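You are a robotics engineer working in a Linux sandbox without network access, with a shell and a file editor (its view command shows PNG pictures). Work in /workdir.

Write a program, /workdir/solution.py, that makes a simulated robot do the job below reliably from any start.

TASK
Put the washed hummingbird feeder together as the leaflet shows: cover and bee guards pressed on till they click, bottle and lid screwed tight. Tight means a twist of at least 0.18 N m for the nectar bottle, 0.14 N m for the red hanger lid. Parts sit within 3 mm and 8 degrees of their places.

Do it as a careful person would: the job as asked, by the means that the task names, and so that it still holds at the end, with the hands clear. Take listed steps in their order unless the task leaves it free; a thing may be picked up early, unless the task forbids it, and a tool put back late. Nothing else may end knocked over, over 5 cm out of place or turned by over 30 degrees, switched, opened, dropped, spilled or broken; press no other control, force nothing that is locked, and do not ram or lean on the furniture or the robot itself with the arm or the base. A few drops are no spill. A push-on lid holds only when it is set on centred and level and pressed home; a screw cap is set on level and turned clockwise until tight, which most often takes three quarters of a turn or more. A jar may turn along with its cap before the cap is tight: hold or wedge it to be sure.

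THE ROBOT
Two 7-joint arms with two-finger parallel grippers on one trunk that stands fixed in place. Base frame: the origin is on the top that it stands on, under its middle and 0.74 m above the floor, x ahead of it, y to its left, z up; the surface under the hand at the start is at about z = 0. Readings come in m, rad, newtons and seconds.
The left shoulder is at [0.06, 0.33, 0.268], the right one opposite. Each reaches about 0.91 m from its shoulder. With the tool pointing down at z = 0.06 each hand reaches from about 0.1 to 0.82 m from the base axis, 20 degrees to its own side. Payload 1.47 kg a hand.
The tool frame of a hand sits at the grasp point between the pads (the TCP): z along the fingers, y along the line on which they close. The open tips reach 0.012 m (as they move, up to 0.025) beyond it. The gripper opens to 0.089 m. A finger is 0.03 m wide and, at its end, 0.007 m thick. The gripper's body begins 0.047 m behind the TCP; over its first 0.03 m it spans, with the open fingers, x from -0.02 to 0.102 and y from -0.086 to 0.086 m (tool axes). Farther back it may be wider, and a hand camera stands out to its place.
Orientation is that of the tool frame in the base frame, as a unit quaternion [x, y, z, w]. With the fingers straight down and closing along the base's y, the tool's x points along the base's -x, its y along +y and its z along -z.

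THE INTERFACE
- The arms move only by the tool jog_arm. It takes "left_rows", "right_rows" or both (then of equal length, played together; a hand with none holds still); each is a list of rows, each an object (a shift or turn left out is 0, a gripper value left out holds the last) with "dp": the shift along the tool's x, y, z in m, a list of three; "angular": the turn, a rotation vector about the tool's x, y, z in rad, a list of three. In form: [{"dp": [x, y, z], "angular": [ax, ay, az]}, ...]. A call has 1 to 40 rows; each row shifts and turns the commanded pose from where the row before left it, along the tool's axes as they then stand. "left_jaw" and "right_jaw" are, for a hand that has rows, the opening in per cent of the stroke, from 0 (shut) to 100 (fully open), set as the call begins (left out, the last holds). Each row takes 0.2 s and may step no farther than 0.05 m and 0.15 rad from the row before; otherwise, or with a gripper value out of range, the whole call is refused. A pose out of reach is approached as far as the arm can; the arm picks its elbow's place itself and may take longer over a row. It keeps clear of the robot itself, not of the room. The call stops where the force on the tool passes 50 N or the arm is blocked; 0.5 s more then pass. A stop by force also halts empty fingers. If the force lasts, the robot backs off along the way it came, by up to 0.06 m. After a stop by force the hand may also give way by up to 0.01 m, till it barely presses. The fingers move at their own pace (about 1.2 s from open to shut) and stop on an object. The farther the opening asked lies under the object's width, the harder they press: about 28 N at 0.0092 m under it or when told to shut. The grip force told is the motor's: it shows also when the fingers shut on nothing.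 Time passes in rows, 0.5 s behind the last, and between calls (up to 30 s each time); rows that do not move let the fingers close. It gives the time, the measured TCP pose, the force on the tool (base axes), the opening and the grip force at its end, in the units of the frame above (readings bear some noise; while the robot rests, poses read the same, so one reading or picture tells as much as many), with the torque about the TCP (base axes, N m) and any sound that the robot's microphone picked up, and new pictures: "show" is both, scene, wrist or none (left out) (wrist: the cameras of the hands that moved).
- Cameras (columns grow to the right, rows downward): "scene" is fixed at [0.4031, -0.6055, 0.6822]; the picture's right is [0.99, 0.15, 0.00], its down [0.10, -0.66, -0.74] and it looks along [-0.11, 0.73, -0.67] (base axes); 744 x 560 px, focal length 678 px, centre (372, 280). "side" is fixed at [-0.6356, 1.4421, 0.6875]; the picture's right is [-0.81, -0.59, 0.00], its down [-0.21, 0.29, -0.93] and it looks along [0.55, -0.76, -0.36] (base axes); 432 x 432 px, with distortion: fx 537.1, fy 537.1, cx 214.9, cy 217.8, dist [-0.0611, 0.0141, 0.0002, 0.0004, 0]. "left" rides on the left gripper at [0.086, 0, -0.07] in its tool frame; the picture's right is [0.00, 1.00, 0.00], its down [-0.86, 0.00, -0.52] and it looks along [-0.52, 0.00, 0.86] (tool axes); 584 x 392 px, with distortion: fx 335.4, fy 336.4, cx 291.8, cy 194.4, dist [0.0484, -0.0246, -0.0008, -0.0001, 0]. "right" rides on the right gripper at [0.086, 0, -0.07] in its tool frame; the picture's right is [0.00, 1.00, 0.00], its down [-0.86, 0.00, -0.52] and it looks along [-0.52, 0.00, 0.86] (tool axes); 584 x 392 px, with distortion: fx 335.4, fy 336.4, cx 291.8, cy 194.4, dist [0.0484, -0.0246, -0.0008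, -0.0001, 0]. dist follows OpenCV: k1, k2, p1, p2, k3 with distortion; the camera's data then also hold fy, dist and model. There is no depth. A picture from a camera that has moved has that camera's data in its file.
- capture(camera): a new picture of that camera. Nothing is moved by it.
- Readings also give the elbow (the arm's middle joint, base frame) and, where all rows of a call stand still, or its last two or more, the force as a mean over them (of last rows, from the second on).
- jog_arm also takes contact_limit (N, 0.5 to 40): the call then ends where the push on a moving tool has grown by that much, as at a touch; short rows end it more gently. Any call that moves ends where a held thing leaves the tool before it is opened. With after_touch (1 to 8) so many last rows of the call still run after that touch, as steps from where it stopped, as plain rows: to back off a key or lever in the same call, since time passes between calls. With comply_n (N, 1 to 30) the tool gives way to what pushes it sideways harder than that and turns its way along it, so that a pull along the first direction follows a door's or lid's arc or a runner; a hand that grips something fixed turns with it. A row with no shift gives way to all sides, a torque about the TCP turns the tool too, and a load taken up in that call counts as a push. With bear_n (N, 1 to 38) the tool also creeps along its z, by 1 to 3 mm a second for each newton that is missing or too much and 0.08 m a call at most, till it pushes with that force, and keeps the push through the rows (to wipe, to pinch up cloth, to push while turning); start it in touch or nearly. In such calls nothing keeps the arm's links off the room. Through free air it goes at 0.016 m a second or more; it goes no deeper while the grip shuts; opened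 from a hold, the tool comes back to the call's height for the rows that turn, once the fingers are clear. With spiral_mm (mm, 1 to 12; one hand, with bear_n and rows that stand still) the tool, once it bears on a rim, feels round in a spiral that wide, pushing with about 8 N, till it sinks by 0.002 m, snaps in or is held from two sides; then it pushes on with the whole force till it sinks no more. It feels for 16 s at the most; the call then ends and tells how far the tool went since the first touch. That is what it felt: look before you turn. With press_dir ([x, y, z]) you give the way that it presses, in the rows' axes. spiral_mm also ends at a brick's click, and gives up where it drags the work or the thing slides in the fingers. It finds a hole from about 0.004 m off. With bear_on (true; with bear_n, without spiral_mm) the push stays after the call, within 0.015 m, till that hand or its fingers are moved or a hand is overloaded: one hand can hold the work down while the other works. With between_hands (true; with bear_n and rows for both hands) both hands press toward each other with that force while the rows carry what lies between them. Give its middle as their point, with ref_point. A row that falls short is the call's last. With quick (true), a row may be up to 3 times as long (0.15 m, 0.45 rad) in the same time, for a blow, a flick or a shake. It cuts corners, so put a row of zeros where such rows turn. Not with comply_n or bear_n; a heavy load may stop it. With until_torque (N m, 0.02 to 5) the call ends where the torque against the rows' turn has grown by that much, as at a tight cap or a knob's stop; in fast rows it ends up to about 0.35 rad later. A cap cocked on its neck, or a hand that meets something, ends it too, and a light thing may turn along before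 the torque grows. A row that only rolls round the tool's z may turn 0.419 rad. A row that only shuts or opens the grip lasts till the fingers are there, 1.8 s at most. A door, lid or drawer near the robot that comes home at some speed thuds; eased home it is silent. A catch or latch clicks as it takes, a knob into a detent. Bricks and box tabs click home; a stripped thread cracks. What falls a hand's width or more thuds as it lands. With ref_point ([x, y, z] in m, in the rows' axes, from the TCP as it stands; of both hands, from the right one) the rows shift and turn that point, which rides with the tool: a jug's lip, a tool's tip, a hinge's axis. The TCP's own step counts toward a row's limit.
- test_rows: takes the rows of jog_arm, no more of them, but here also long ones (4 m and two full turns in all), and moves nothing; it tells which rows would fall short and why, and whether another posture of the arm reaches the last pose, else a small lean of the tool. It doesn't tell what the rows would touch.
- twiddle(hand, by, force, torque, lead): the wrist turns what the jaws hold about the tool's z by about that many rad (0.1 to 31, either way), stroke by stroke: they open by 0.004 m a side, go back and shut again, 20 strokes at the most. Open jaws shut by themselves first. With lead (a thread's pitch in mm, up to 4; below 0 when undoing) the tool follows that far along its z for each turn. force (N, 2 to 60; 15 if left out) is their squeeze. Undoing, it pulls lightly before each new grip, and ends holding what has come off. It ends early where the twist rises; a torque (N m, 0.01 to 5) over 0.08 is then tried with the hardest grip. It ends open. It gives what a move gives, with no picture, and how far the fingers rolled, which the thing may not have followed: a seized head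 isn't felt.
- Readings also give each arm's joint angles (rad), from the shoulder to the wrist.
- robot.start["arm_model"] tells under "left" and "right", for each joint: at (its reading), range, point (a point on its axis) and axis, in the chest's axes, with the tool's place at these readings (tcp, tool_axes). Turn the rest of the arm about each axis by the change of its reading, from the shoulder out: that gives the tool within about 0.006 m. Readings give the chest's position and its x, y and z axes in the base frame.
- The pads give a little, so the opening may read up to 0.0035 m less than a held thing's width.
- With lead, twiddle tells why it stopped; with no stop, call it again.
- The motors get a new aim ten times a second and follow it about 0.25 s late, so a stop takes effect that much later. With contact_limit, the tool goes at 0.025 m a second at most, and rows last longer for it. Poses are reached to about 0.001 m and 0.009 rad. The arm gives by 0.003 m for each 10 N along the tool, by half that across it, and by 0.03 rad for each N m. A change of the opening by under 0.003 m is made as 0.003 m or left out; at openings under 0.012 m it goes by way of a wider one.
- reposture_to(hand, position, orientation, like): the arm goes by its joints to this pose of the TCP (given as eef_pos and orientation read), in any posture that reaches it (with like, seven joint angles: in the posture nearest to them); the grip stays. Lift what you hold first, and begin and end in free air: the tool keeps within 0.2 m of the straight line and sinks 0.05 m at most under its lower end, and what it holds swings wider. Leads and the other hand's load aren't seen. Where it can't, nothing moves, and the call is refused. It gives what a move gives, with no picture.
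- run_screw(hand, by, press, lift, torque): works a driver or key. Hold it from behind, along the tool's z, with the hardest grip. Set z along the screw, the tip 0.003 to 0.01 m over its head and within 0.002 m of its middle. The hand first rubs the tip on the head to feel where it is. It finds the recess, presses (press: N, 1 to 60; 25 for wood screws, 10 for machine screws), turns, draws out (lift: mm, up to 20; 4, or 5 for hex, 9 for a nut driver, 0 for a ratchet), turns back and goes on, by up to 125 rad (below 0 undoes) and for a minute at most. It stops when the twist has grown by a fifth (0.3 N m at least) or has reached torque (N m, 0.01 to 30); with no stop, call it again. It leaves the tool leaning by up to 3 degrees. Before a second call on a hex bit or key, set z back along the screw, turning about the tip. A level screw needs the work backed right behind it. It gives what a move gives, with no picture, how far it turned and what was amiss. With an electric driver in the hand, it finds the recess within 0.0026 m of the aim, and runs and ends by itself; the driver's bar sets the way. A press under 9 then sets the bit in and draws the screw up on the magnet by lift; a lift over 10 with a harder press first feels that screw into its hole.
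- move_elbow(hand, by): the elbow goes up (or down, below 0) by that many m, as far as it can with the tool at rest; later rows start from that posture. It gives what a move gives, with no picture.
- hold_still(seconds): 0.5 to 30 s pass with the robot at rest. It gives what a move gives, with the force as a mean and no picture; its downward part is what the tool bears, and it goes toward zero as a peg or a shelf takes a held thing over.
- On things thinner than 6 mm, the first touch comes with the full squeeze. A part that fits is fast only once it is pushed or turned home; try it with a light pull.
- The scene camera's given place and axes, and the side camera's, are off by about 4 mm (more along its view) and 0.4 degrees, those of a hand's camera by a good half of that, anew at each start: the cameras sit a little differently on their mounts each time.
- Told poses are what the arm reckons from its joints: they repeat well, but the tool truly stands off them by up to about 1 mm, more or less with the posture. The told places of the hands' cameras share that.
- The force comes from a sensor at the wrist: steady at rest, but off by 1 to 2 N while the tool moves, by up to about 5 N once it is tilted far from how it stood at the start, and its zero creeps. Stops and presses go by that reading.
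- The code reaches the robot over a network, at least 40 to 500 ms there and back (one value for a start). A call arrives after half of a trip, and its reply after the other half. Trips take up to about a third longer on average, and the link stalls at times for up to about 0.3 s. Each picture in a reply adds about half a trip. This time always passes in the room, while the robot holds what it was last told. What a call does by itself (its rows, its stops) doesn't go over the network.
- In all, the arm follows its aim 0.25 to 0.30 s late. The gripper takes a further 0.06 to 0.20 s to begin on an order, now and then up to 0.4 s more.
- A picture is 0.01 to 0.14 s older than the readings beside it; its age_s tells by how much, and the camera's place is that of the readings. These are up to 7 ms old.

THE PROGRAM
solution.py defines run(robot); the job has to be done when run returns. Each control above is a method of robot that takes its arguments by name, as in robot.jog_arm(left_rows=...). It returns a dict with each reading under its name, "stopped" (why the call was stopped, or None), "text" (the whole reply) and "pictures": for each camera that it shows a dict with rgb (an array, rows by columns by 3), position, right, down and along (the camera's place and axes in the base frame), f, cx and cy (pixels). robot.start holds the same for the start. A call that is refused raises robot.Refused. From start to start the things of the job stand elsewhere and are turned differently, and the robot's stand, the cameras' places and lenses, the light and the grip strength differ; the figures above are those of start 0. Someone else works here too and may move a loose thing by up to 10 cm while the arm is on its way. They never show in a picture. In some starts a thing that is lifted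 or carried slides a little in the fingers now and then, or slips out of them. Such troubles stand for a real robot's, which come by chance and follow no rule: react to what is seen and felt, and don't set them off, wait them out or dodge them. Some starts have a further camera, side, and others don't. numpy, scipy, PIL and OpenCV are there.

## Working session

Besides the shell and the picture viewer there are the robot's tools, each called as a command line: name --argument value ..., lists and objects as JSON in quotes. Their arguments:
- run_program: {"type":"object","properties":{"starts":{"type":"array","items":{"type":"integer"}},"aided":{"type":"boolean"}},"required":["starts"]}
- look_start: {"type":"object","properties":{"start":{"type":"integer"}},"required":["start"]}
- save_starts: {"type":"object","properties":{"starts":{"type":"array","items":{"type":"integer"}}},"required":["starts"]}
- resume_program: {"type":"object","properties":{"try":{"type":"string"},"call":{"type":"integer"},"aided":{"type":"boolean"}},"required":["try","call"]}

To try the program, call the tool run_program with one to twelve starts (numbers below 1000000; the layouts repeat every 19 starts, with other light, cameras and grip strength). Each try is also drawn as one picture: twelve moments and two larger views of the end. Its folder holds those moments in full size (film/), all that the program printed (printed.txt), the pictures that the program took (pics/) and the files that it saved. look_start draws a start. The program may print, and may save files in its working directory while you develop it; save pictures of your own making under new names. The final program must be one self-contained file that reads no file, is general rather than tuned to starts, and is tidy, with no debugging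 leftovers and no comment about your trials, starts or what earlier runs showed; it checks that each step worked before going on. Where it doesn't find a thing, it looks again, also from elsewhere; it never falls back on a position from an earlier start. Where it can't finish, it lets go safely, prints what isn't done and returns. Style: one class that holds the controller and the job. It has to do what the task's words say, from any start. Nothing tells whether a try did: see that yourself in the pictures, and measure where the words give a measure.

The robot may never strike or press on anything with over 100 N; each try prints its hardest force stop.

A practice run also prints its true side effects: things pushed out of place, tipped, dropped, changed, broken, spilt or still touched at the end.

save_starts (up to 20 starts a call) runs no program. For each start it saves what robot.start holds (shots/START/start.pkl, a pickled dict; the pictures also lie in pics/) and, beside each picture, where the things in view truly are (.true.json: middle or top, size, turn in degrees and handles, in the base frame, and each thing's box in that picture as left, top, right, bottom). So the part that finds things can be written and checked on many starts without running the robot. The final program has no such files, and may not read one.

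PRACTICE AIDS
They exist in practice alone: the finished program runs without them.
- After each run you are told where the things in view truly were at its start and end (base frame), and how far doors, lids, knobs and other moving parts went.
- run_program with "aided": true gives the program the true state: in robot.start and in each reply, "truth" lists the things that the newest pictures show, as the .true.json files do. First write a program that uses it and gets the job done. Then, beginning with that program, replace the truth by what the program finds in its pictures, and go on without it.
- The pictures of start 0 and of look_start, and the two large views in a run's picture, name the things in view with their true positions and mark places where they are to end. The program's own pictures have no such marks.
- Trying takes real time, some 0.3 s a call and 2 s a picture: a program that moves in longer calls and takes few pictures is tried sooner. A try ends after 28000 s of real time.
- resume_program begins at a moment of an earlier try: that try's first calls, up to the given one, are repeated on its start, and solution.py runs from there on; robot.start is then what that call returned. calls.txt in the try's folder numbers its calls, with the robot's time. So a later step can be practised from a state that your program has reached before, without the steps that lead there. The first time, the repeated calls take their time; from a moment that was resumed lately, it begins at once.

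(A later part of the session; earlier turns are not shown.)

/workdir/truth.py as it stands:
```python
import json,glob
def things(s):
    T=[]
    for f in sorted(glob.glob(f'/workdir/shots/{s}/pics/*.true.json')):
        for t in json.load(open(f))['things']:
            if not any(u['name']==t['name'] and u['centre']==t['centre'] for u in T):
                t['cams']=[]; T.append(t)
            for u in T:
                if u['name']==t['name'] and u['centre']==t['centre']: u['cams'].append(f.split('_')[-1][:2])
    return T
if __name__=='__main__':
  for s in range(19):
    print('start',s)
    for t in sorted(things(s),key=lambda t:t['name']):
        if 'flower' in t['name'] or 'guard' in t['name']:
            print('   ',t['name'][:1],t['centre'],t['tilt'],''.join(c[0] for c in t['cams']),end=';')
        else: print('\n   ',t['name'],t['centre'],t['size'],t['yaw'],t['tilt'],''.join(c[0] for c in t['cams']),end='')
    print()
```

View /workdir/pics/m0.png

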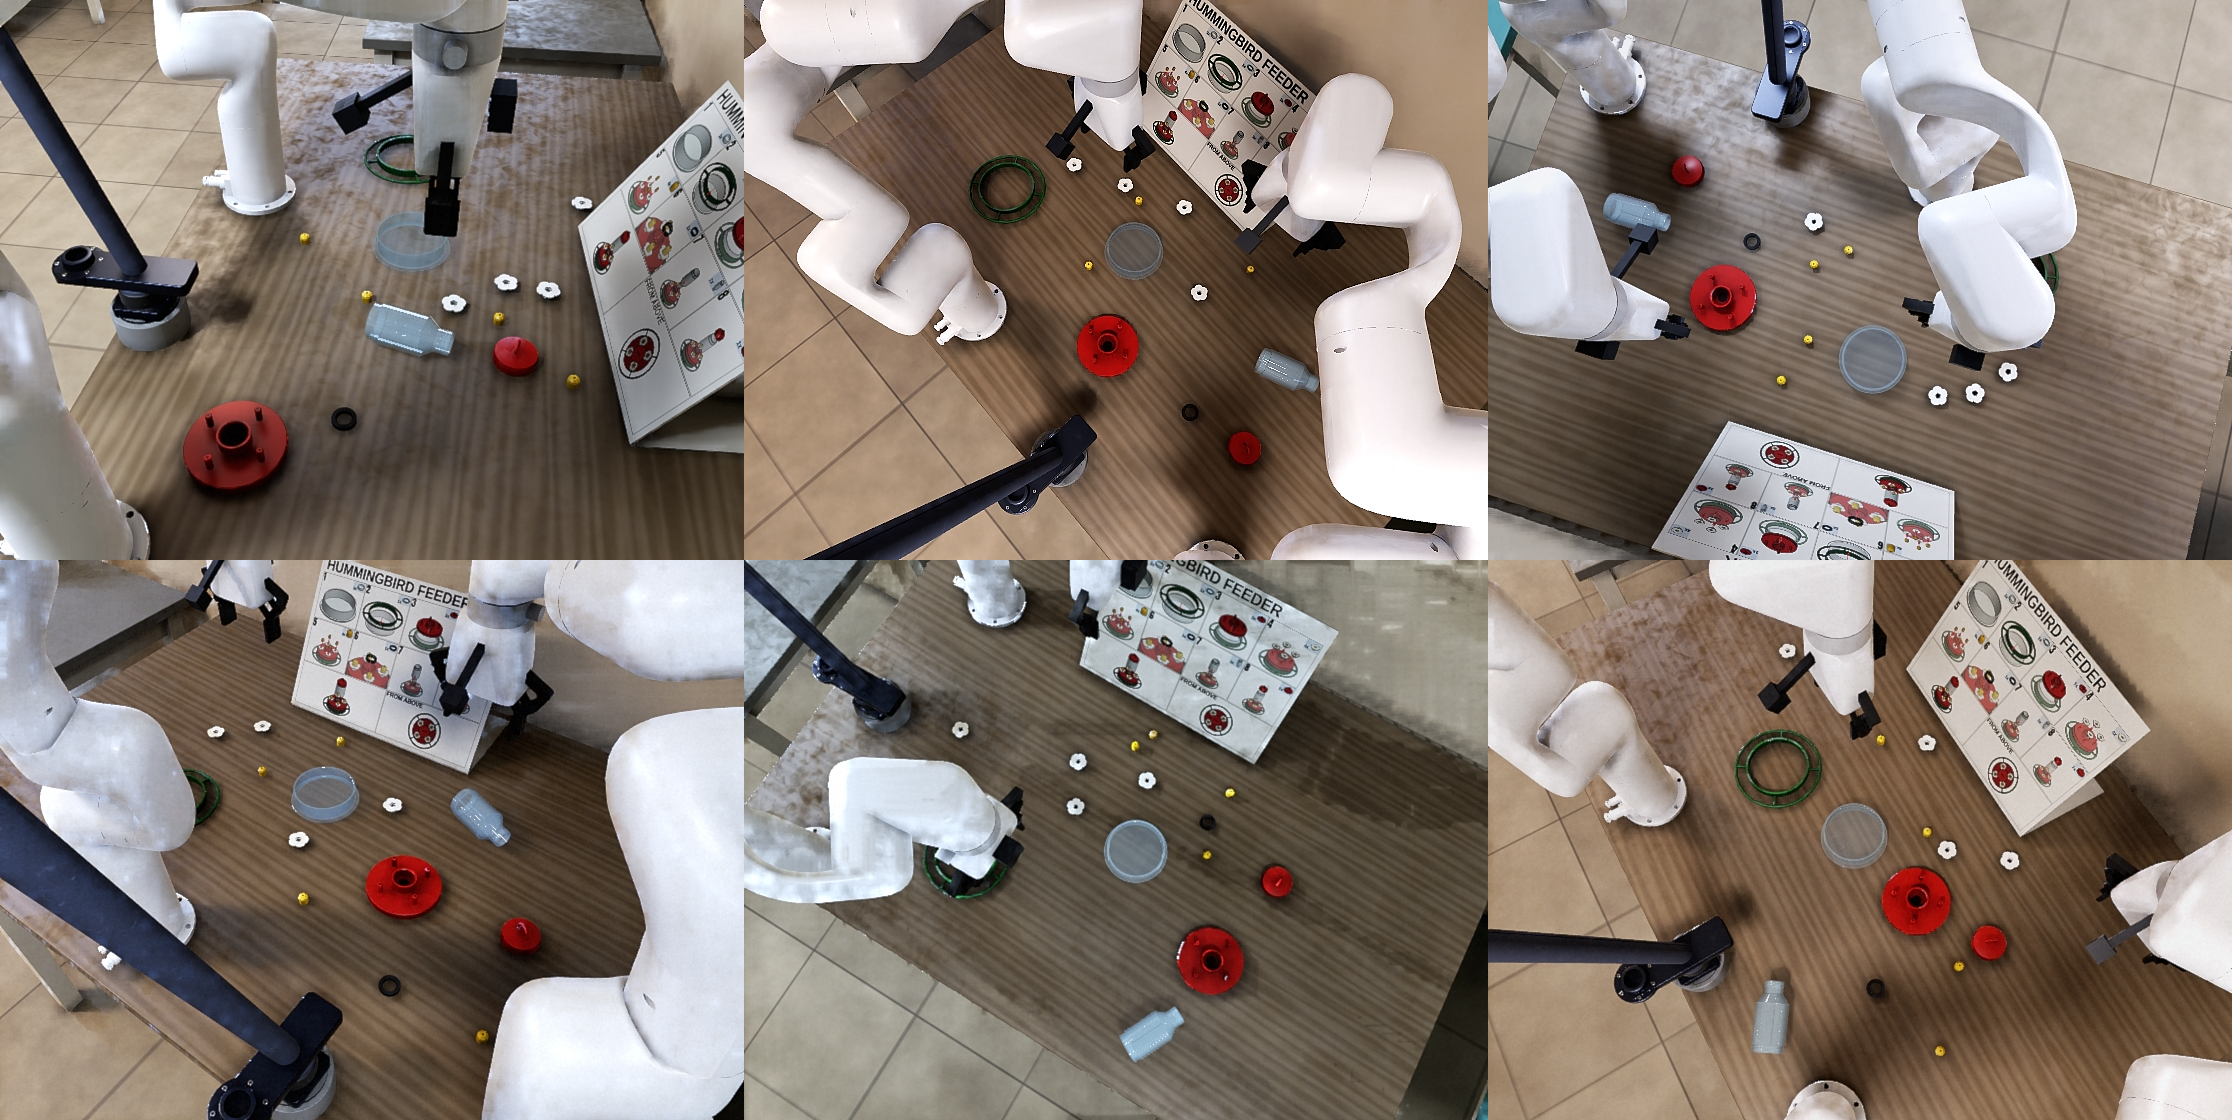

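View /workdir/pics/m1.png

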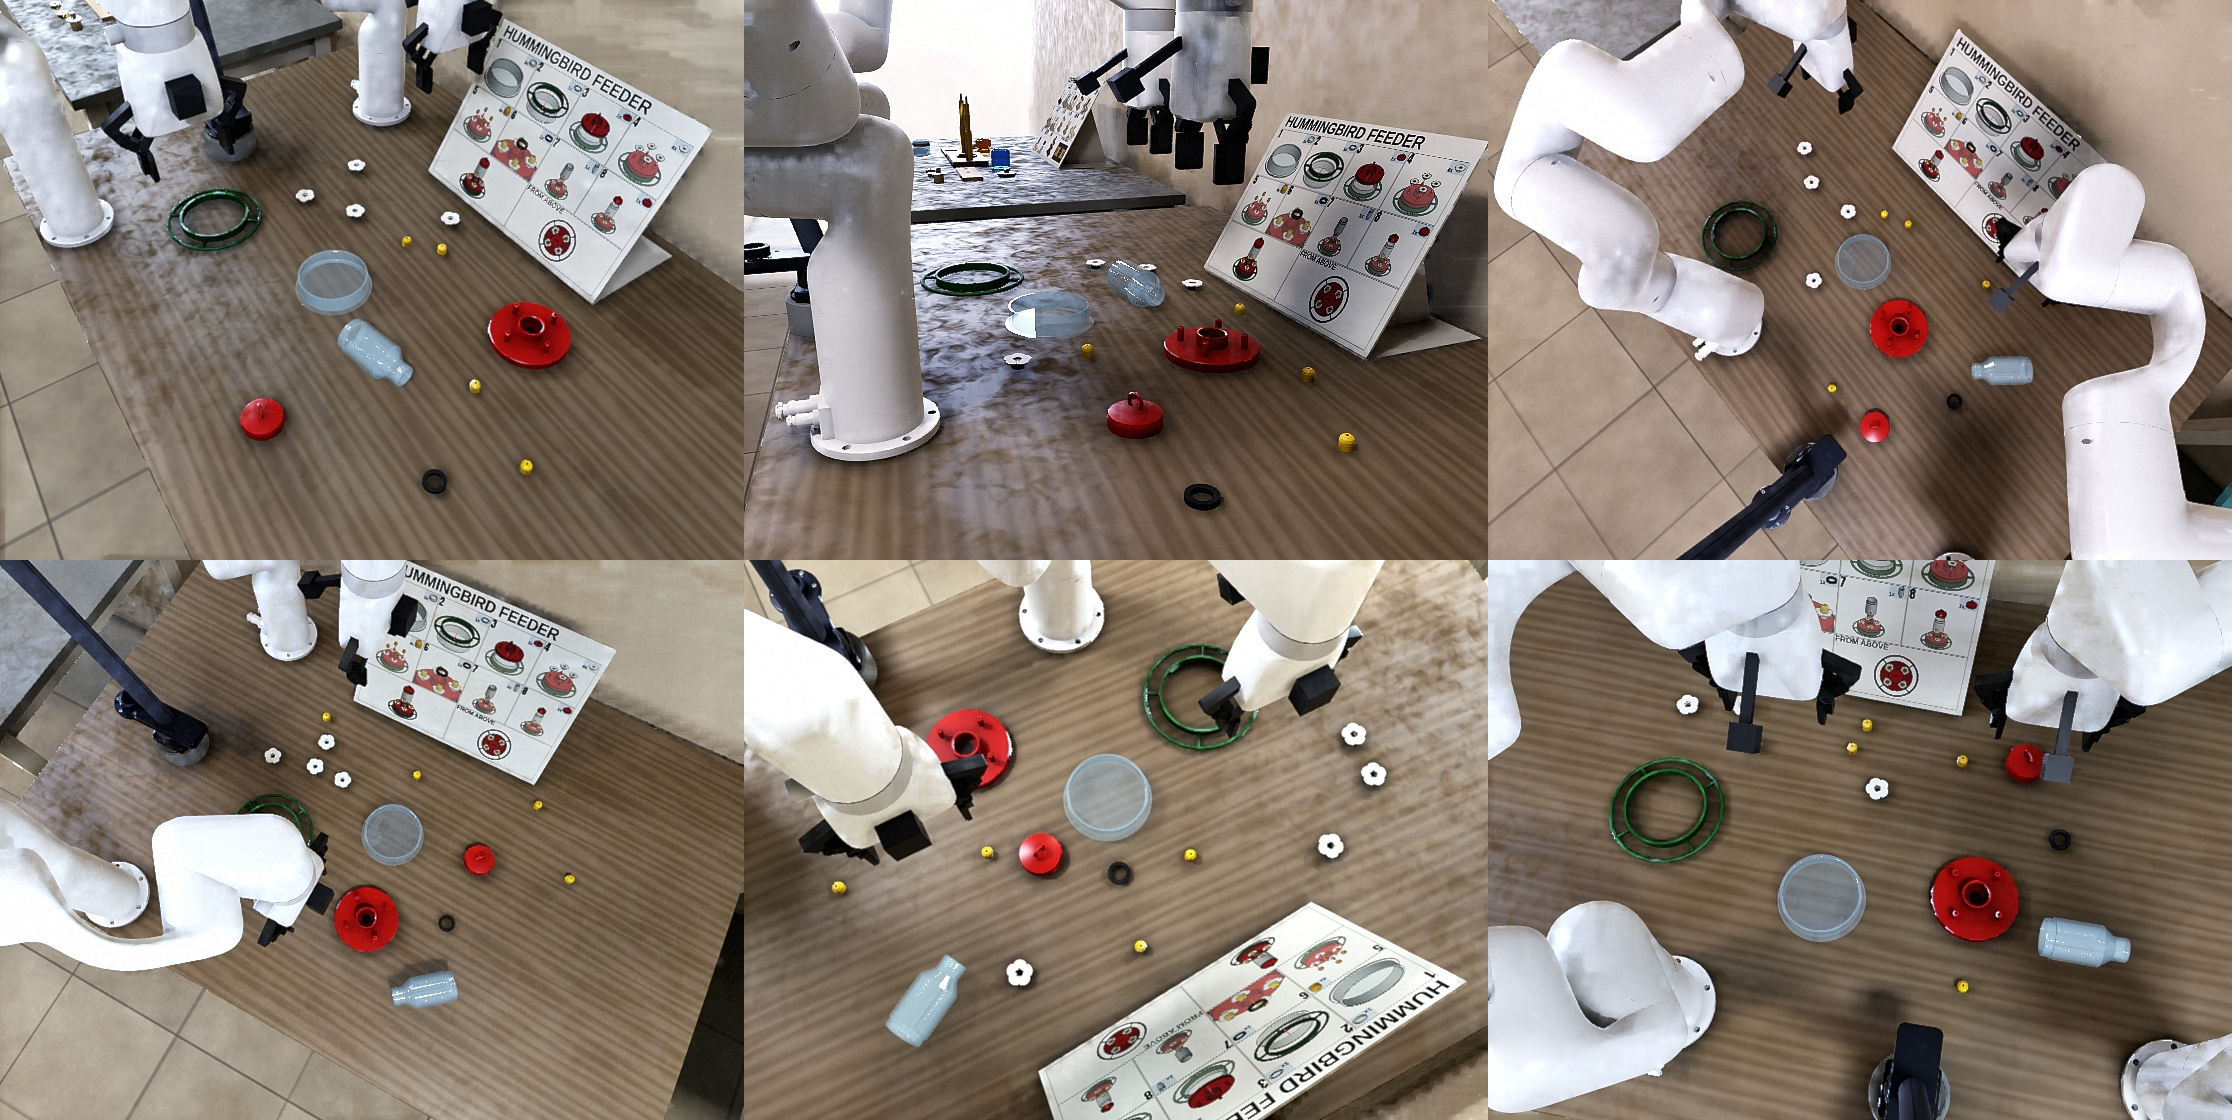

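```bash
cd /workdir; cat > lay.py <<'E'
import cv2,numpy as np,pickle
from truth import things
ims=[]
S=260
for s in range(19):
    im=np.full((400,300,3),255,np.uint8)
    P=lambda x,y:(int((x+0.1)*S),int(200-y*S))
    d=pickle.load(open(f'shots/{s}/start.pkl','rb'))
    for h in('left','right'):
        p=np.array(d['arm_model'][h]['point'][0])+np.array(d['chest position'])
        cv2.circle(im,P(p[0],p[1]),int(.063*S),(0,0,0),1)
        cv2.circle(im,P(p[0],p[1]),int(.7*S),(200,200,200),1)
        cv2.drawMarker(im,P(*d[h+'_eef_pos'][:2]),(0,0,0),0,8)
    col={'black seal ring':(0,0,0),'green perch ring':(0,160,0),'nectar basin':(255,100,0),'nectar bottle':(255,0,255),'red basin cover':(0,0,255),'red hanger lid':(0,0,255),'white feeder flower':(150,150,150),'yellow bee guard':(0,200,255)}
    for t in things(s):
        c=t['centre']
        if t['name']=='leaflet':
            a=np.radians(t['yaw']);u=np.array([np.cos(a),np.sin(a)]);v=np.array([-u[1],u[0]])
            pts=[P(*(np.array(c[:2])+i*u*.21+j*v*.0965)) for i,j in((1,1),(1,-1),(-1,-1),(-1,1))]
            cv2.polylines(im,[np.array(pts)],True,(0,0,0))
        elif t['name'] in col: cv2.circle(im,P(*c[:2]),int(t['size'][0]/2*S)+1,col[t['name']],-1 if 'perch' not in t['name'] else 2)
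        else: print(s,t)
    cv2.putText(im,str(s),(5,20),0,.6,(0,0,0));cv2.rectangle(im,(0,0),(299,399),(0,0,0))
    ims.append(im)
    T=things(s)
    print(s,len(T),np.round(d['chest position'],3),d['arm_model']['left']['point'][0],d['arm_model']['right']['point'][0],d['left_eef_pos'],d['right_eef_pos'],list(d['pictures']),set((t['name'][:9],t['tilt']) for t in T if t['tilt']), sorted(set(t['foot_top_z'][0] for t in T)))
ims+= [ims[0]*0]*2
cv2.imwrite('pics/lay.png',np.vstack([np.hstack(ims[i*7:i*7+7]) for i in range(3)]))
E
python3 lay.py; python3 -c "
from truth import things
S={}
for s in range(19):
  for t in things(s): S.setdefault(t['name'],set()).add(tuple(t['size']))
print(S)"
```

```text
0 15 [ 0.    -0.     0.268] [0.06, 0.33, 0.0] [0.06, -0.33, 0.0] [0.3965, 0.2394, 0.3089] [0.3886, -0.0496, 0.2958] ['scene', 'right', 'left', 'side'] {('nectar bo', 90)} [-0.001, 0.0]
1 15 [0.    0.    0.268] [0.06, 0.33, 0.0] [0.06, -0.33, 0.0] [0.378, 0.2678, 0.3327] [0.4629, -0.0009, 0.3261] ['scene', 'right', 'left', 'side'] {('nectar bo', 90)} [-0.001, 0.0]
2 15 [ 0.    -0.     0.268] [0.06, 0.33, 0.0] [0.06, -0.33, 0.0] [0.3515, 0.4016, 0.324] [0.4626, -0.0058, 0.3228] ['scene', 'right', 'left', 'side'] {('nectar bo', 90)} [-0.001, 0.0]
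3 15 [-0.    -0.     0.268] [0.06, 0.33, 0.0] [0.06, -0.33, 0.0] [0.4666, 0.4474, 0.2796] [0.463, 0.0199, 0.2772] ['scene', 'right', 'left', 'side'] {('nectar bo', 90)} [-0.001, 0.0]
4 15 [-0.    -0.     0.268] [0.06, 0.33, 0.0] [0.06, -0.33, 0.0] [0.3991, 0.2344, 0.3387] [0.4368, -0.1535, 0.2591] ['scene', 'right', 'left', 'side'] {('nectar bo', 90)} [-0.001, 0.0]
5 15 [-0.     0.     0.268] [0.06, 0.33, 0.0] [0.06, -0.33, 0.0] [0.3698, 0.1285, 0.3392] [0.555, -0.314, 0.2479] ['scene', 'right', 'left', 'side'] {('nectar bo', 90)} [-0.001, 0.0]
6 15 [-0.     0.     0.268] [0.06, 0.33, 0.0] [0.06, -0.33, 0.0] [0.4121, 0.2107, 0.2831] [0.4168, -0.2009, 0.3055] ['scene', 'right', 'left', 'side'] {('nectar bo', 90)} [-0.001, 0.0]
7 15 [ 0.    -0.     0.268] [0.06, 0.33, 0.0] [0.06, -0.33, 0.0] [0.4617, -0.0301, 0.242] [0.4135, -0.3365, 0.2555] ['scene', 'right', 'left', 'side'] {('nectar bo', 90)} [-0.001, 0.0]
8 15 [0.    0.    0.268] [0.06, 0.33, 0.0] [0.06, -0.33, 0.0] [0.4592, 0.4512, 0.308] [0.4627, -0.0163, 0.3002] ['scene', 'right', 'left', 'side'] {('nectar bo', 90)} [-0.001, 0.0]
9 15 [-0.    -0.     0.268] [0.06, 0.33, 0.0] [0.06, -0.33, 0.0] [0.3564, 0.1625, 0.3469] [0.4219, -0.1904, 0.2395] ['scene', 'right', 'left', 'side'] {('nectar bo', 90)} [-0.001, 0.0]
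10 15 [-0.     0.     0.268] [0.06, 0.33, 0.0] [0.06, -0.33, 0.0] [0.4225, 0.4146, 0.2918] [0.3896, 0.0408, 0.3164] ['scene', 'right', 'left', 'side'] {('nectar bo', 90)} [-0.001, 0.0]
11 15 [-0.    -0.     0.268] [0.06, 0.33, 0.0] [0.06, -0.33, 0.0] [0.3344, 0.2033, 0.3483] [0.3835, -0.0768, 0.2887] ['scene', 'right', 'left', 'side'] {('nectar bo', 90)} [-0.001, 0.0]
12 15 [ 0.    -0.     0.268] [0.06, 0.33, 0.0] [0.06, -0.33, 0.0] [0.4076, 0.4463, 0.3168] [0.3882, 0.0501, 0.2765] ['scene', 'right', 'left', 'side'] {('nectar bo', 90)} [-0.001, 0.0]
13 15 [0.    0.    0.268] [0.06, 0.33, 0.0] [0.06, -0.33, 0.0] [0.3742, 0.1146, 0.3005] [0.4334, -0.1627, 0.2666] ['scene', 'right', 'left', 'side'] {('nectar bo', 90)} [-0.001, 0.0]
14 15 [ 0.    -0.     0.268] [0.06, 0.33, 0.0] [0.06, -0.33, 0.0] [0.363, 0.1474, 0.3286] [0.4213, -0.1914, 0.3082] ['scene', 'right', 'left', 'side'] {('nectar bo', 90)} [-0.001, 0.0]
15 15 [ 0.    -0.     0.268] [0.06, 0.33, 0.0] [0.06, -0.33, 0.0] [0.4385, 0.1469, 0.2547] [0.3508, -0.1754, 0.3366] ['scene', 'right', 'left', 'side'] {('nectar bo', 90)} [-0.001, 0.0]
16 15 [0.    0.    0.268] [0.06, 0.33, 0.0] [0.06, -0.33, 0.0] [0.4047, 0.4969, 0.2652] [0.3894, 0.0414, 0.2859] ['scene', 'right', 'left', 'side'] {('nectar bo', 90)} [-0.001, 0.0]
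17 15 [0.    0.    0.268] [0.06, 0.33, 0.0] [0.06, -0.33, 0.0] [0.4359, 0.1554, 0.2426] [0.3906, -0.2474, 0.2759] ['scene', 'right', 'left', 'side'] {('nectar bo', 90)} [-0.001, 0.0]
18 15 [0.    0.    0.268] [0.06, 0.33, 0.0] [0.06, -0.33, 0.0] [0.4184, 0.198, 0.261] [0.4363, -0.1537, 0.2697] ['scene', 'right', 'left', 'side'] {('nectar bo', 90)} [-0.001, 0.0]
{'nectar basin': {(0.124, 0.124, 0.03)}, 'green perch ring': {(0.171, 0.171, 0.015)}, 'white feeder flower': {(0.032, 0.03, 0.011)}, 'black seal ring': {(0.031, 0.031, 0.006)}, 'red basin cover': {(0.121, 0.121, 0.031)}, 'yellow bee guard': {(0.015, 0.015, 0.014)}, 'nectar bottle': {(0.056, 0.056, 0.112)}, 'red hanger lid': {(0.059, 0.059, 0.037)}, 'leaflet': {(0.42, 0.193, 0.265)}}
```

View /workdir/pics/lay.png

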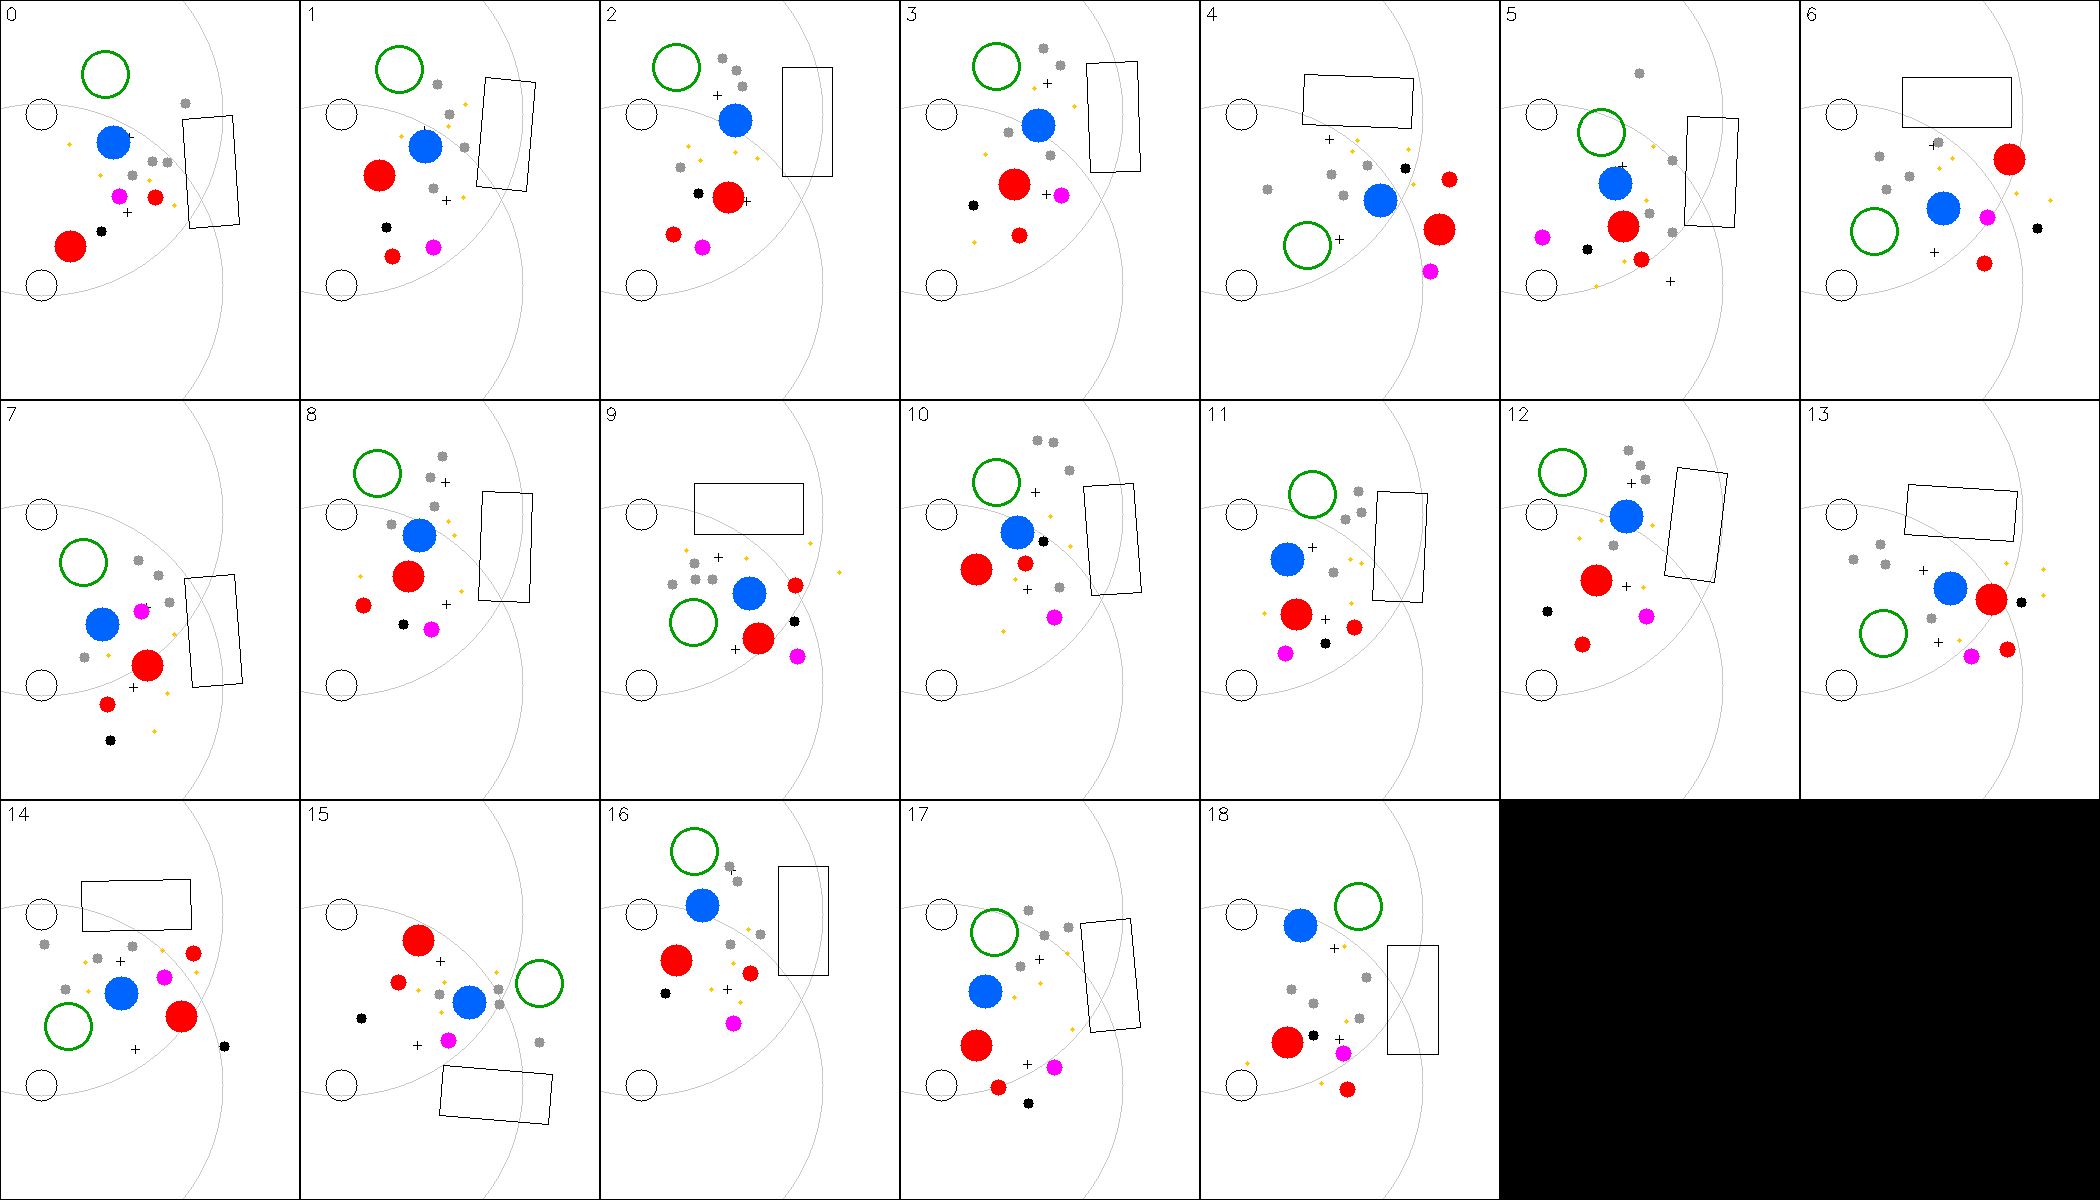

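```bash
cd /workdir; cat > base.py <<'E'
import numpy as np, cv2, pickle, time, os
from scipy.spatial.transform import Rotation as Rot
def rot(v): return Rot.from_rotvec(np.asarray(v,float)).as_matrix()
def rv(R): return Rot.from_matrix(R).as_rotvec()
DOWN=np.diag([-1.,1,-1])
def down(yaw=0,pitch=0,roll=0): return rot([0,0,yaw])@rot([0,-pitch,0])@rot([roll,0,0])@DOWN
CAM=np.array([.086,0,-.07])
class B:
    def __init__(s,robot):
        s.r=robot; s.st=dict(robot.start); s.n=0; s.log=[]
    def upd(s,o):
        s.st.update(o); s.last=o; return o
    def pose(s,h): return np.array(s.st[h+'_eef_pos']),Rot.from_quat(s.st[h+'_orientation']).as_matrix()
    def rows(s,p0,R0,p,R,step=.04,ang=.14,nmin=1):
        w=rv(R0.T@R); n=int(max(nmin,np.ceil(np.linalg.norm(p-p0)/step),np.ceil(np.linalg.norm(w)/ang)))
        return [dict(dp=((R0@rot(w*i/n)).T@(p-p0)/n).tolist(),angular=(w/n).tolist()) for i in range(n)]
    def go(s,h,p=None,R=None,jaw=None,step=.04,ang=.14,hold=0,**k):
        p0,R0=s.pose(h); p=p0 if p is None else np.array(p,float); R=R0 if R is None else R
        rows=s.rows(p0,R0,p,R,step,ang)+[{}]*hold
        rows=[r or dict(dp=[0,0,0]) for r in rows]
        if jaw is not None: k[h+'_jaw']=float(np.clip(jaw/.0889*100,0,100))
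        for i in range(0,len(rows),40):
            o=s.upd(s.r.jog_arm(**{h+'_rows':rows[i:i+40]},**k))
            if o['stopped']: break
        s.say(h,o,p,R); return o
    def say(s,h,o,p=None,R=None):
        p1,R1=s.pose(h)
        e='' if p is None else f" err {np.round((p1-p)*1e3,1)} {np.round(np.degrees(rv(R1@R.T)),1)}"
        extra=[l for l in o['text'].split('\n') if not l.startswith(('left_','right_','chest','time:'))]
        print(f"t{o['time']:.0f} {h[0]} {np.round(p1,4)}{e} F{o[h+'_contact_force']} T{o[h+'_wrist_torque']} gap {o[h+'_finger_gap']} g{o[h+'_grip_force']} {o['stopped'] or ''} {extra or ''}")
    def snap(s,cam,name=None):
        o=s.r.capture(camera=cam); pic=o['pictures'][cam]
        name=name or f'v{s.n:02d}'; s.n+=1
        d=dict(pic); d['truth']=o.get('truth'); d['st']={k:v for k,v in s.st.items() if k not in('pictures','text','truth')}
        pickle.dump(d,open(name+'.pkl','wb')); cv2.imwrite(name+'.png',pic['rgb'][...,::-1]); return pic
    def aim(s,h,tgt,dist,R,off=0.):
        """put target on the camera's ray that is off rad above its axis (toward the tool's +x)"""
        d=rot([0,off,0])@np.array([-.5175,0,.8557])
        return np.array(tgt)-R@(CAM+dist*d)
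    def true(s,name): return [t for t in s.truth if name in t['name']]
E
cat > e1.py <<'E'
def run(robot):
    b=B(robot); print(os.getcwd(),os.listdir('.'),os.path.exists('/workdir/base.py'),[a for a in dir(robot) if a[0]!='_'])
    print(robot.start.keys()); print(str(robot.start['truth'])[:600])
    b.go('right',[.35,-.3,.3])
    R=down(0,np.radians(28))
    o=b.go('left',b.aim('left',[.69,.108,.14],.36,R,.1),R); print(o['text']); print(o.keys()); b.snap('left')
    for y in(.21,.108,.0):
        for z,x in((.2,.725),(.11,.675)):
            b.go('left',b.aim('left',[x,y,z],.21,R,.17),R); b.snap('left')
    b.go('left',[.45,.1,.3],down())
    t=time.process_time(); a=np.random.rand(500,500); [a@a for i in range(20)]; print('cpu',time.process_time()-t)
    rows=b.rows(*b.pose('left'),np.array([.861,.08,.02]),down(),step=1)
    print(robot.test_rows(left_rows=rows))
E
cat base.py e1.py > solution.py
```

```text
(no output)
```

run_program --starts '[0]' --aided true

```text
start 0: the program ran to its end; ended at 15 s after 17 calls; force stops 0; side effects: none; picture: runs/002_start0/film.png
truly, at the start (base frame, m): nectar basin middle [0.337, 0.223, 0.015], turned -179.0 degrees; green perch ring middle [0.305, 0.481, 0.006], turned 153.0 degrees; white feeder flower middle [0.612, 0.371, 0.006], turned -92.0 degrees; white feeder flower middle [0.546, 0.143, 0.006], turned 68.0 degrees; white feeder flower middle [0.411, 0.095, 0.006], turned -109.0 degrees; white feeder flower middle [0.485, 0.15, 0.006], turned -168.0 degrees; black seal ring middle [0.291, -0.121, 0.003], turned -90.0 degrees; red basin cover middle [0.173, -0.177, 0.016], turned 18.0 degrees; yellow bee guard middle [0.571, -0.023, 0.007], turned 49.0 degrees; yellow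 bee guard middle [0.476, 0.076, 0.007], turned 107.0 degrees; yellow bee guard middle [0.168, 0.212, 0.007], turned 10.0 degrees; yellow bee guard middle [0.286, 0.094, 0.007], turned -125.0 degrees; nectar bottle middle [0.358, 0.013, 0.028], turned 18.0 degrees; red hanger lid middle [0.498, 0.009, 0.018], turned -105.0 degrees; leaflet middle [0.712, 0.108, 0.133], turned -86.0 degrees
truly, at the end (base frame, m): nectar basin middle [0.337, 0.223, 0.015], turned -179.0 degrees; green perch ring middle [0.305, 0.481, 0.006], turned 153.0 degrees; white feeder flower middle [0.612, 0.371, 0.006], turned -92.0 degrees; white feeder flower middle [0.546, 0.143, 0.006], turned 68.0 degrees; white feeder flower middle [0.411, 0.095, 0.006], turned -109.0 degrees; white feeder flower middle [0.485, 0.15, 0.006], turned -168.0 degrees; black seal ring middle [0.291, -0.121, 0.003], turned -90.0 degrees; red basin cover middle [0.173, -0.177, 0.016], turned 18.0 degrees; yellow bee guard middle [0.571, -0.023, 0.007], turned 49.0 degrees; yellow bee guard middle [0.476, 0.076, 0.007], turned 107.0 degrees; yellow bee guard middle [0.286, 0.094, 0.007], turned -125.0 degrees; nectar bottle middle [0.358, 0.013, 0.028], turned 18.0 degrees; red hanger lid middle [0.498, 0.009, 0.018], turned -105.0 degrees; leaflet middle [0.712, 0.108, 0.133], turned -86.0 degrees
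fall short: row 1 (row 1: the arm is stretched; short by 0.15 m and 0.0 rad; no clear posture reaches the last pose from here)', 'left hand would fall short': 'row 1 (row 1: the arm is stretched; short by 0.15 m and 0.0 rad; no clear posture reaches the last pose from here)', 'truth': [{'name': 'nectar basin', 'centre': [0.337, 0.223, 0.015], 'size': [0.124, 0.124, 0.03], 'yaw': -179.0, 'tilt': 0, 'foot_top_z': [0.0, 0.03]}, {'name': 'green perch ring', 'centre': [0.305, 0.481, 0.006], 'size': [0.171, 0.171, 0.015], 'yaw': 153.0, 'tilt': 0, 'foot_top_z': [-0.001, 0.014]}, {'name': 'white feeder flower', 'centre': [0.612, 0.371, 0.006], 'size': [0.032, 0.03, 0.011], 'yaw': -92.0, 'tilt': 0, 'foot_top_z': [0.0, 0.011]}, {'name': 'white feeder flower', 'centre': [0.546, 0.143, 0.006], 'size': [0.032, 0.03, 0.011], 'yaw': 68.0, 'tilt': 0, 'foot_top_z': [0.0, 0.011]}, {'name': 'white feeder flower', 'centre': [0.411, 0.095, 0.006], 'size': [0.032, 0.03, 0.011], 'yaw': -109.0, 'tilt': 0, 'foot_top_z': [0.0, 0.011]}, {'name': 'white feeder flower', 'centre': [0.485, 0.15, 0.006], 'size': [0.032, 0.03, 0.011], 'yaw': -168.0, 'tilt': 0, 'foot_top_z': [0.0, 0.011]}, {'name': 'black seal ring', 'centre': [0.291, -0.121, 0.003], 'size': [0.031, 0.031, 0.006], 'yaw': -90.0, 'tilt': 0, 'foot_top_z': [0.0, 0.006]}, {'name': 'red basin cover', 'centre': [0.173, -0.177, 0.016], 'size': [0.121, 0.121, 0.031], 'yaw': 18.0, 'tilt': 0, 'foot_top_z': [0.0, 0.031]}, {'name': 'yellow bee guard', 'centre': [0.571, -0.023, 0.007], 'size': [0.015, 0.015, 0.014], 'yaw': 49.0, 'tilt': 0, 'foot_top_z': [0.0, 0.015]}, {'name': 'yellow bee guard', 'centre': [0.476, 0.076, 0.007], 'size': [0.015, 0.015, 0.014], 'yaw': 107.0, 'tilt': 0, 'foot_top_z': [0.0, 0.015]}, {'name': 'yellow bee guard', 'centre':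 [0.168, 0.212, 0.007], 'size': [0.015, 0.015, 0.014], 'yaw': 10.0, 'tilt': 0, 'foot_top_z': [0.0, 0.015]}, {'name': 'yellow bee guard', 'centre': [0.286, 0.094, 0.007], 'size': [0.015, 0.015, 0.014], 'yaw': -125.0, 'tilt': 0, 'foot_top_z': [0.0, 0.015]}, {'name': 'nectar bottle', 'centre': [0.358, 0.013, 0.028], 'size': [0.056, 0.056, 0.112], 'yaw': 18.0, 'tilt': 90, 'foot_top_z': [0.0, 0.056]}, {'name': 'red hanger lid', 'centre': [0.498, 0.009, 0.018], 'size': [0.059, 0.059, 0.037], 'yaw': -105.0, 'tilt': 0, 'foot_top_z': [0.0, 0.037]}, {'name': 'leaflet', 'centre': [0.712, 0.108, 0.133], 'size': [0.42, 0.193, 0.265], 'yaw': -86.0, 'tilt': 0, 'foot_top_z': [0.0, 0.265]}], 'pictures': {}}
```

```bash
cd /workdir; ls runs/002_start0 runs/002_start0/*/; cut -c1-400 runs/002_start0/printed.txt | head -50; head -5 runs/002_start0/calls.txt | cut -c1-300
```

```text
runs/002_start0:
calls.txt
film
film.png
pics
printed.txt
solution.py
v00.pkl
v00.png
v01.pkl
v01.png
v02.pkl
v02.png
v03.pkl
v03.png
v04.pkl
v04.png
v05.pkl
v05.png
v06.pkl
v06.png

runs/002_start0/film/:
00_0s.png
01_0s.png
02_5s.png
03_5s.png
04_5s.png
05_5s.png
06_11s.png
07_11s.png
08_11s.png
09_11s.png
10_15s.png
11_15s.png

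runs/002_start0/pics/:
000_left.json
000_left.png
000_right.json
000_right.png
000_scene.json
000_scene.png
000_side.json
000_side.png
003_left.json
003_left.png
006_left.json
006_left.png
008_left.json
008_left.png
010_left.json
010_left.png
012_left.json
012_left.png
015_left.json
015_left.png
017_left.json
017_left.png
/workdir/runs/002_start0 ['.link', 'solution.py', 'printed.txt', 'pics'] True ['Refused', 'start']
dict_keys(['stopped', 'text', 'time', 'left_eef_pos', 'left_orientation', 'left_contact_force', 'left_wrist_torque', 'left_finger_gap', 'left_grip_force', 'left_joint angles', 'left_elbow', 'right_eef_pos', 'right_orientation', 'right_contact_force', 'right_wrist_torque', 'right_finger_gap', 'right_grip_force', 'right_joint angles', 'right_elbow', 'chest position', 'chest axes', 'truth', 'pictures
[{'name': 'nectar basin', 'centre': [0.337, 0.223, 0.015], 'size': [0.124, 0.124, 0.03], 'yaw': -179.0, 'tilt': 0, 'foot_top_z': [0.0, 0.03]}, {'name': 'green perch ring', 'centre': [0.305, 0.481, 0.006], 'size': [0.171, 0.171, 0.015], 'yaw': 153.0, 'tilt': 0, 'foot_top_z': [-0.001, 0.014]}, {'name': 'white feeder flower', 'centre': [0.612, 0.371, 0.006], 'size': [0.032, 0.03, 0.011], 'yaw': -92.0
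t2 r [ 0.3493 -0.3012  0.3002] err [-0.7 -1.2  0.2] [ 0.2 -0.   0.1] F[-0.1, 0.3, 0.3] T[-0.04, 0.0, -0.01] gap 0.0888 g0.0  ["right joints allow a turn about the tool's z of: [6.283, -1.571]"]
t4 l [0.51   0.1079 0.3337] err [ 0.4 -0.1  0.7] [ 0.1  0.3 -0.2] F[0.1, -0.1, 0.0] T[0.02, 0.03, -0.01] gap 0.0888 g0.1  ["left joints allow a turn about the tool's z of: [1.047, -5.411]"]
time: 3.6
left_eef_pos: [0.51, 0.1079, 0.3337]
left_orientation: [0.002, 0.971, 0.0, 0.239]
left_contact_force: [0.1, -0.1, 0.0]
left_wrist_torque: [0.02, 0.03, -0.01]
left_finger_gap: 0.0888
left_grip_force: 0.1
left_joint angles: [1.412, -0.33, -0.761, 2.114, -0.634, 0.949, -2.217]
left_elbow: [0.0868, 0.394, 0.5579]
right_eef_pos: [0.3502, -0.3004, 0.2999]
right_orientation: [0.0, 1.0, -0.001, 0.001]
right_contact_force: [-0.1, -0.1, 0.0]
right_wrist_torque: [0.02, 0.0, 0.0]
right_finger_gap: 0.0888
right_grip_force: 0.0
right_joint angles: [0.445, -0.675, -0.253, 2.402, -0.161, 1.401, -2.868]
right_elbow: [-0.064, -0.4041, 0.528]
left joints allow a turn about the tool's z of: [1.047, -5.411]
chest position: [0.0, -0.0001, 0.268]
chest axes: [[1.0, 0.0, 0.0], [0.0, 1.0, 0.0], [0.0, 0.0, 1.0]]
dict_keys(['stopped', 'text', 'time', 'left_eef_pos', 'left_orientation', 'left_contact_force', 'left_wrist_torque', 'left_finger_gap', 'left_grip_force', 'left_joint angles', 'left_elbow', 'right_eef_pos', 'right_orientation', 'right_contact_force', 'right_wrist_torque', 'right_finger_gap', 'right_grip_force', 'right_joint angles', 'right_elbow', "left joints allow a turn about the tool's z of", 
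t5 l [0.6738 0.2108 0.3158] err [-0.5  0.8  0.6] [-0.2 -0.2  0.2] F[0.0, -0.1, -0.2] T[0.03, -0.01, -0.01] gap 0.0888 g0.1  ["left joints allow a turn about the tool's z of: [0.0, -6.283]"]
t7 l [0.6244 0.2095 0.2254] err [ 0.1 -0.5  0.2] [-0.1 -0.4  0.2] F[0.0, 0.1, 0.2] T[0.03, 0.01, -0.01] gap 0.0888 g0.0  ["left joints allow a turn about the tool's z of: [0.175, -6.283]"]
t8 l [0.6744 0.1086 0.3139] err [ 0.1  0.6 -1.3] [0.2 0.3 0.1] F[0.1, -0.1, -0.2] T[0.03, 0.0, -0.03] gap 0.0888 g0.0  ["left joints allow a turn about the tool's z of: [0.175, -6.283]"]
t10 l [0.6237 0.1071 0.2252] err [-0.6 -0.9  0. ] [-0.2 -0.4 -0.1] F[-0.1, 0.0, -0.1] T[0.03, 0.0, -0.01] gap 0.0888 g0.1  ["left joints allow a turn about the tool's z of: [0.349, -6.283]"]
t11 l [0.6757 0.0009 0.3142] err [ 1.4  0.9 -1. ] [ 0.3  0.2 -0.1] F[0.2, -0.1, -0.1] T[0.03, 0.02, -0.02] gap 0.0888 g0.1  ["left joints allow a turn about the tool's z of: [0.349, -6.109]"]
t12 l [0.6239 0.     0.2259] err [-0.4  0.   0.7] [ 0.1 -0.  -0.2] F[-0.1, 0.0, -0.1] T[0.04, -0.02, -0.01] gap 0.0888 g0.0  ["left joints allow a turn about the tool's z of: [0.698, -6.283]"]
t14 l [0.4487 0.0989 0.3001] err [-1.3 -1.1  0.1] [-0.3 -0.2  0.1] F[-0.3, 0.1, 0.2] T[-0.02, -0.04, 0.0] gap 0.0888 g0.1  ["left joints allow a turn about the tool's z of: [1.222, -5.585]"]
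cpu 0.10090664999999999
{'stopped': None, 'text': 'left hand would fall short: row 1 (row 1: the arm is stretched; short by 0.15 m and 0.0 rad; no clear posture reaches the last pose from here)', 'left hand would fall short': 'row 1 (row 1: the arm is stretched; short by 0.15 m and 0.0 rad; no clear posture reaches the last pose from here)', 'truth': [{'name': 'nectar basin', 'centre': [0.337, 0.223, 0.015], 'size': [0.1
1 2.0 s jog_arm
2 3.6 s jog_arm
3 3.6 s capture
4 5.3 s jog_arm
5 5.3 s capture
```

```bash
cd /workdir; cat > mont.py <<'E'
import sys,cv2,numpy as np
# mont.py out cols scale files...
out,cols,sc=sys.argv[1],int(sys.argv[2]),float(sys.argv[3]); ims=[]
for f in sys.argv[4:]:
    im=cv2.imread(f)
    if im.shape[:2]==(392,584): im=im[::-1,::-1].copy()
    im=cv2.resize(im,None,fx=sc,fy=sc,interpolation=cv2.INTER_CUBIC if sc>1 else cv2.INTER_AREA)
    cv2.putText(im,f.split('/')[-1][:-4],(3,14),0,.5,(255,0,255),1); ims.append(im)
H=max(i.shape[0] for i in ims);W=max(i.shape[1] for i in ims)
ims=[np.pad(i,((0,H-i.shape[0]),(0,W-i.shape[1]),(0,0))) for i in ims]
while len(ims)%cols: ims.append(ims[0]*0)
cv2.imwrite('/workdir/pics/'+out+'.png',np.vstack([np.hstack(ims[i:i+cols]) for i in range(0,len(ims),cols)]))
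E
d=runs/002_start0; python3 mont.py a 2 1.6 $d/v01.png $d/v05.png $d/v02.png $d/v06.png
```

```text
(no output)
```

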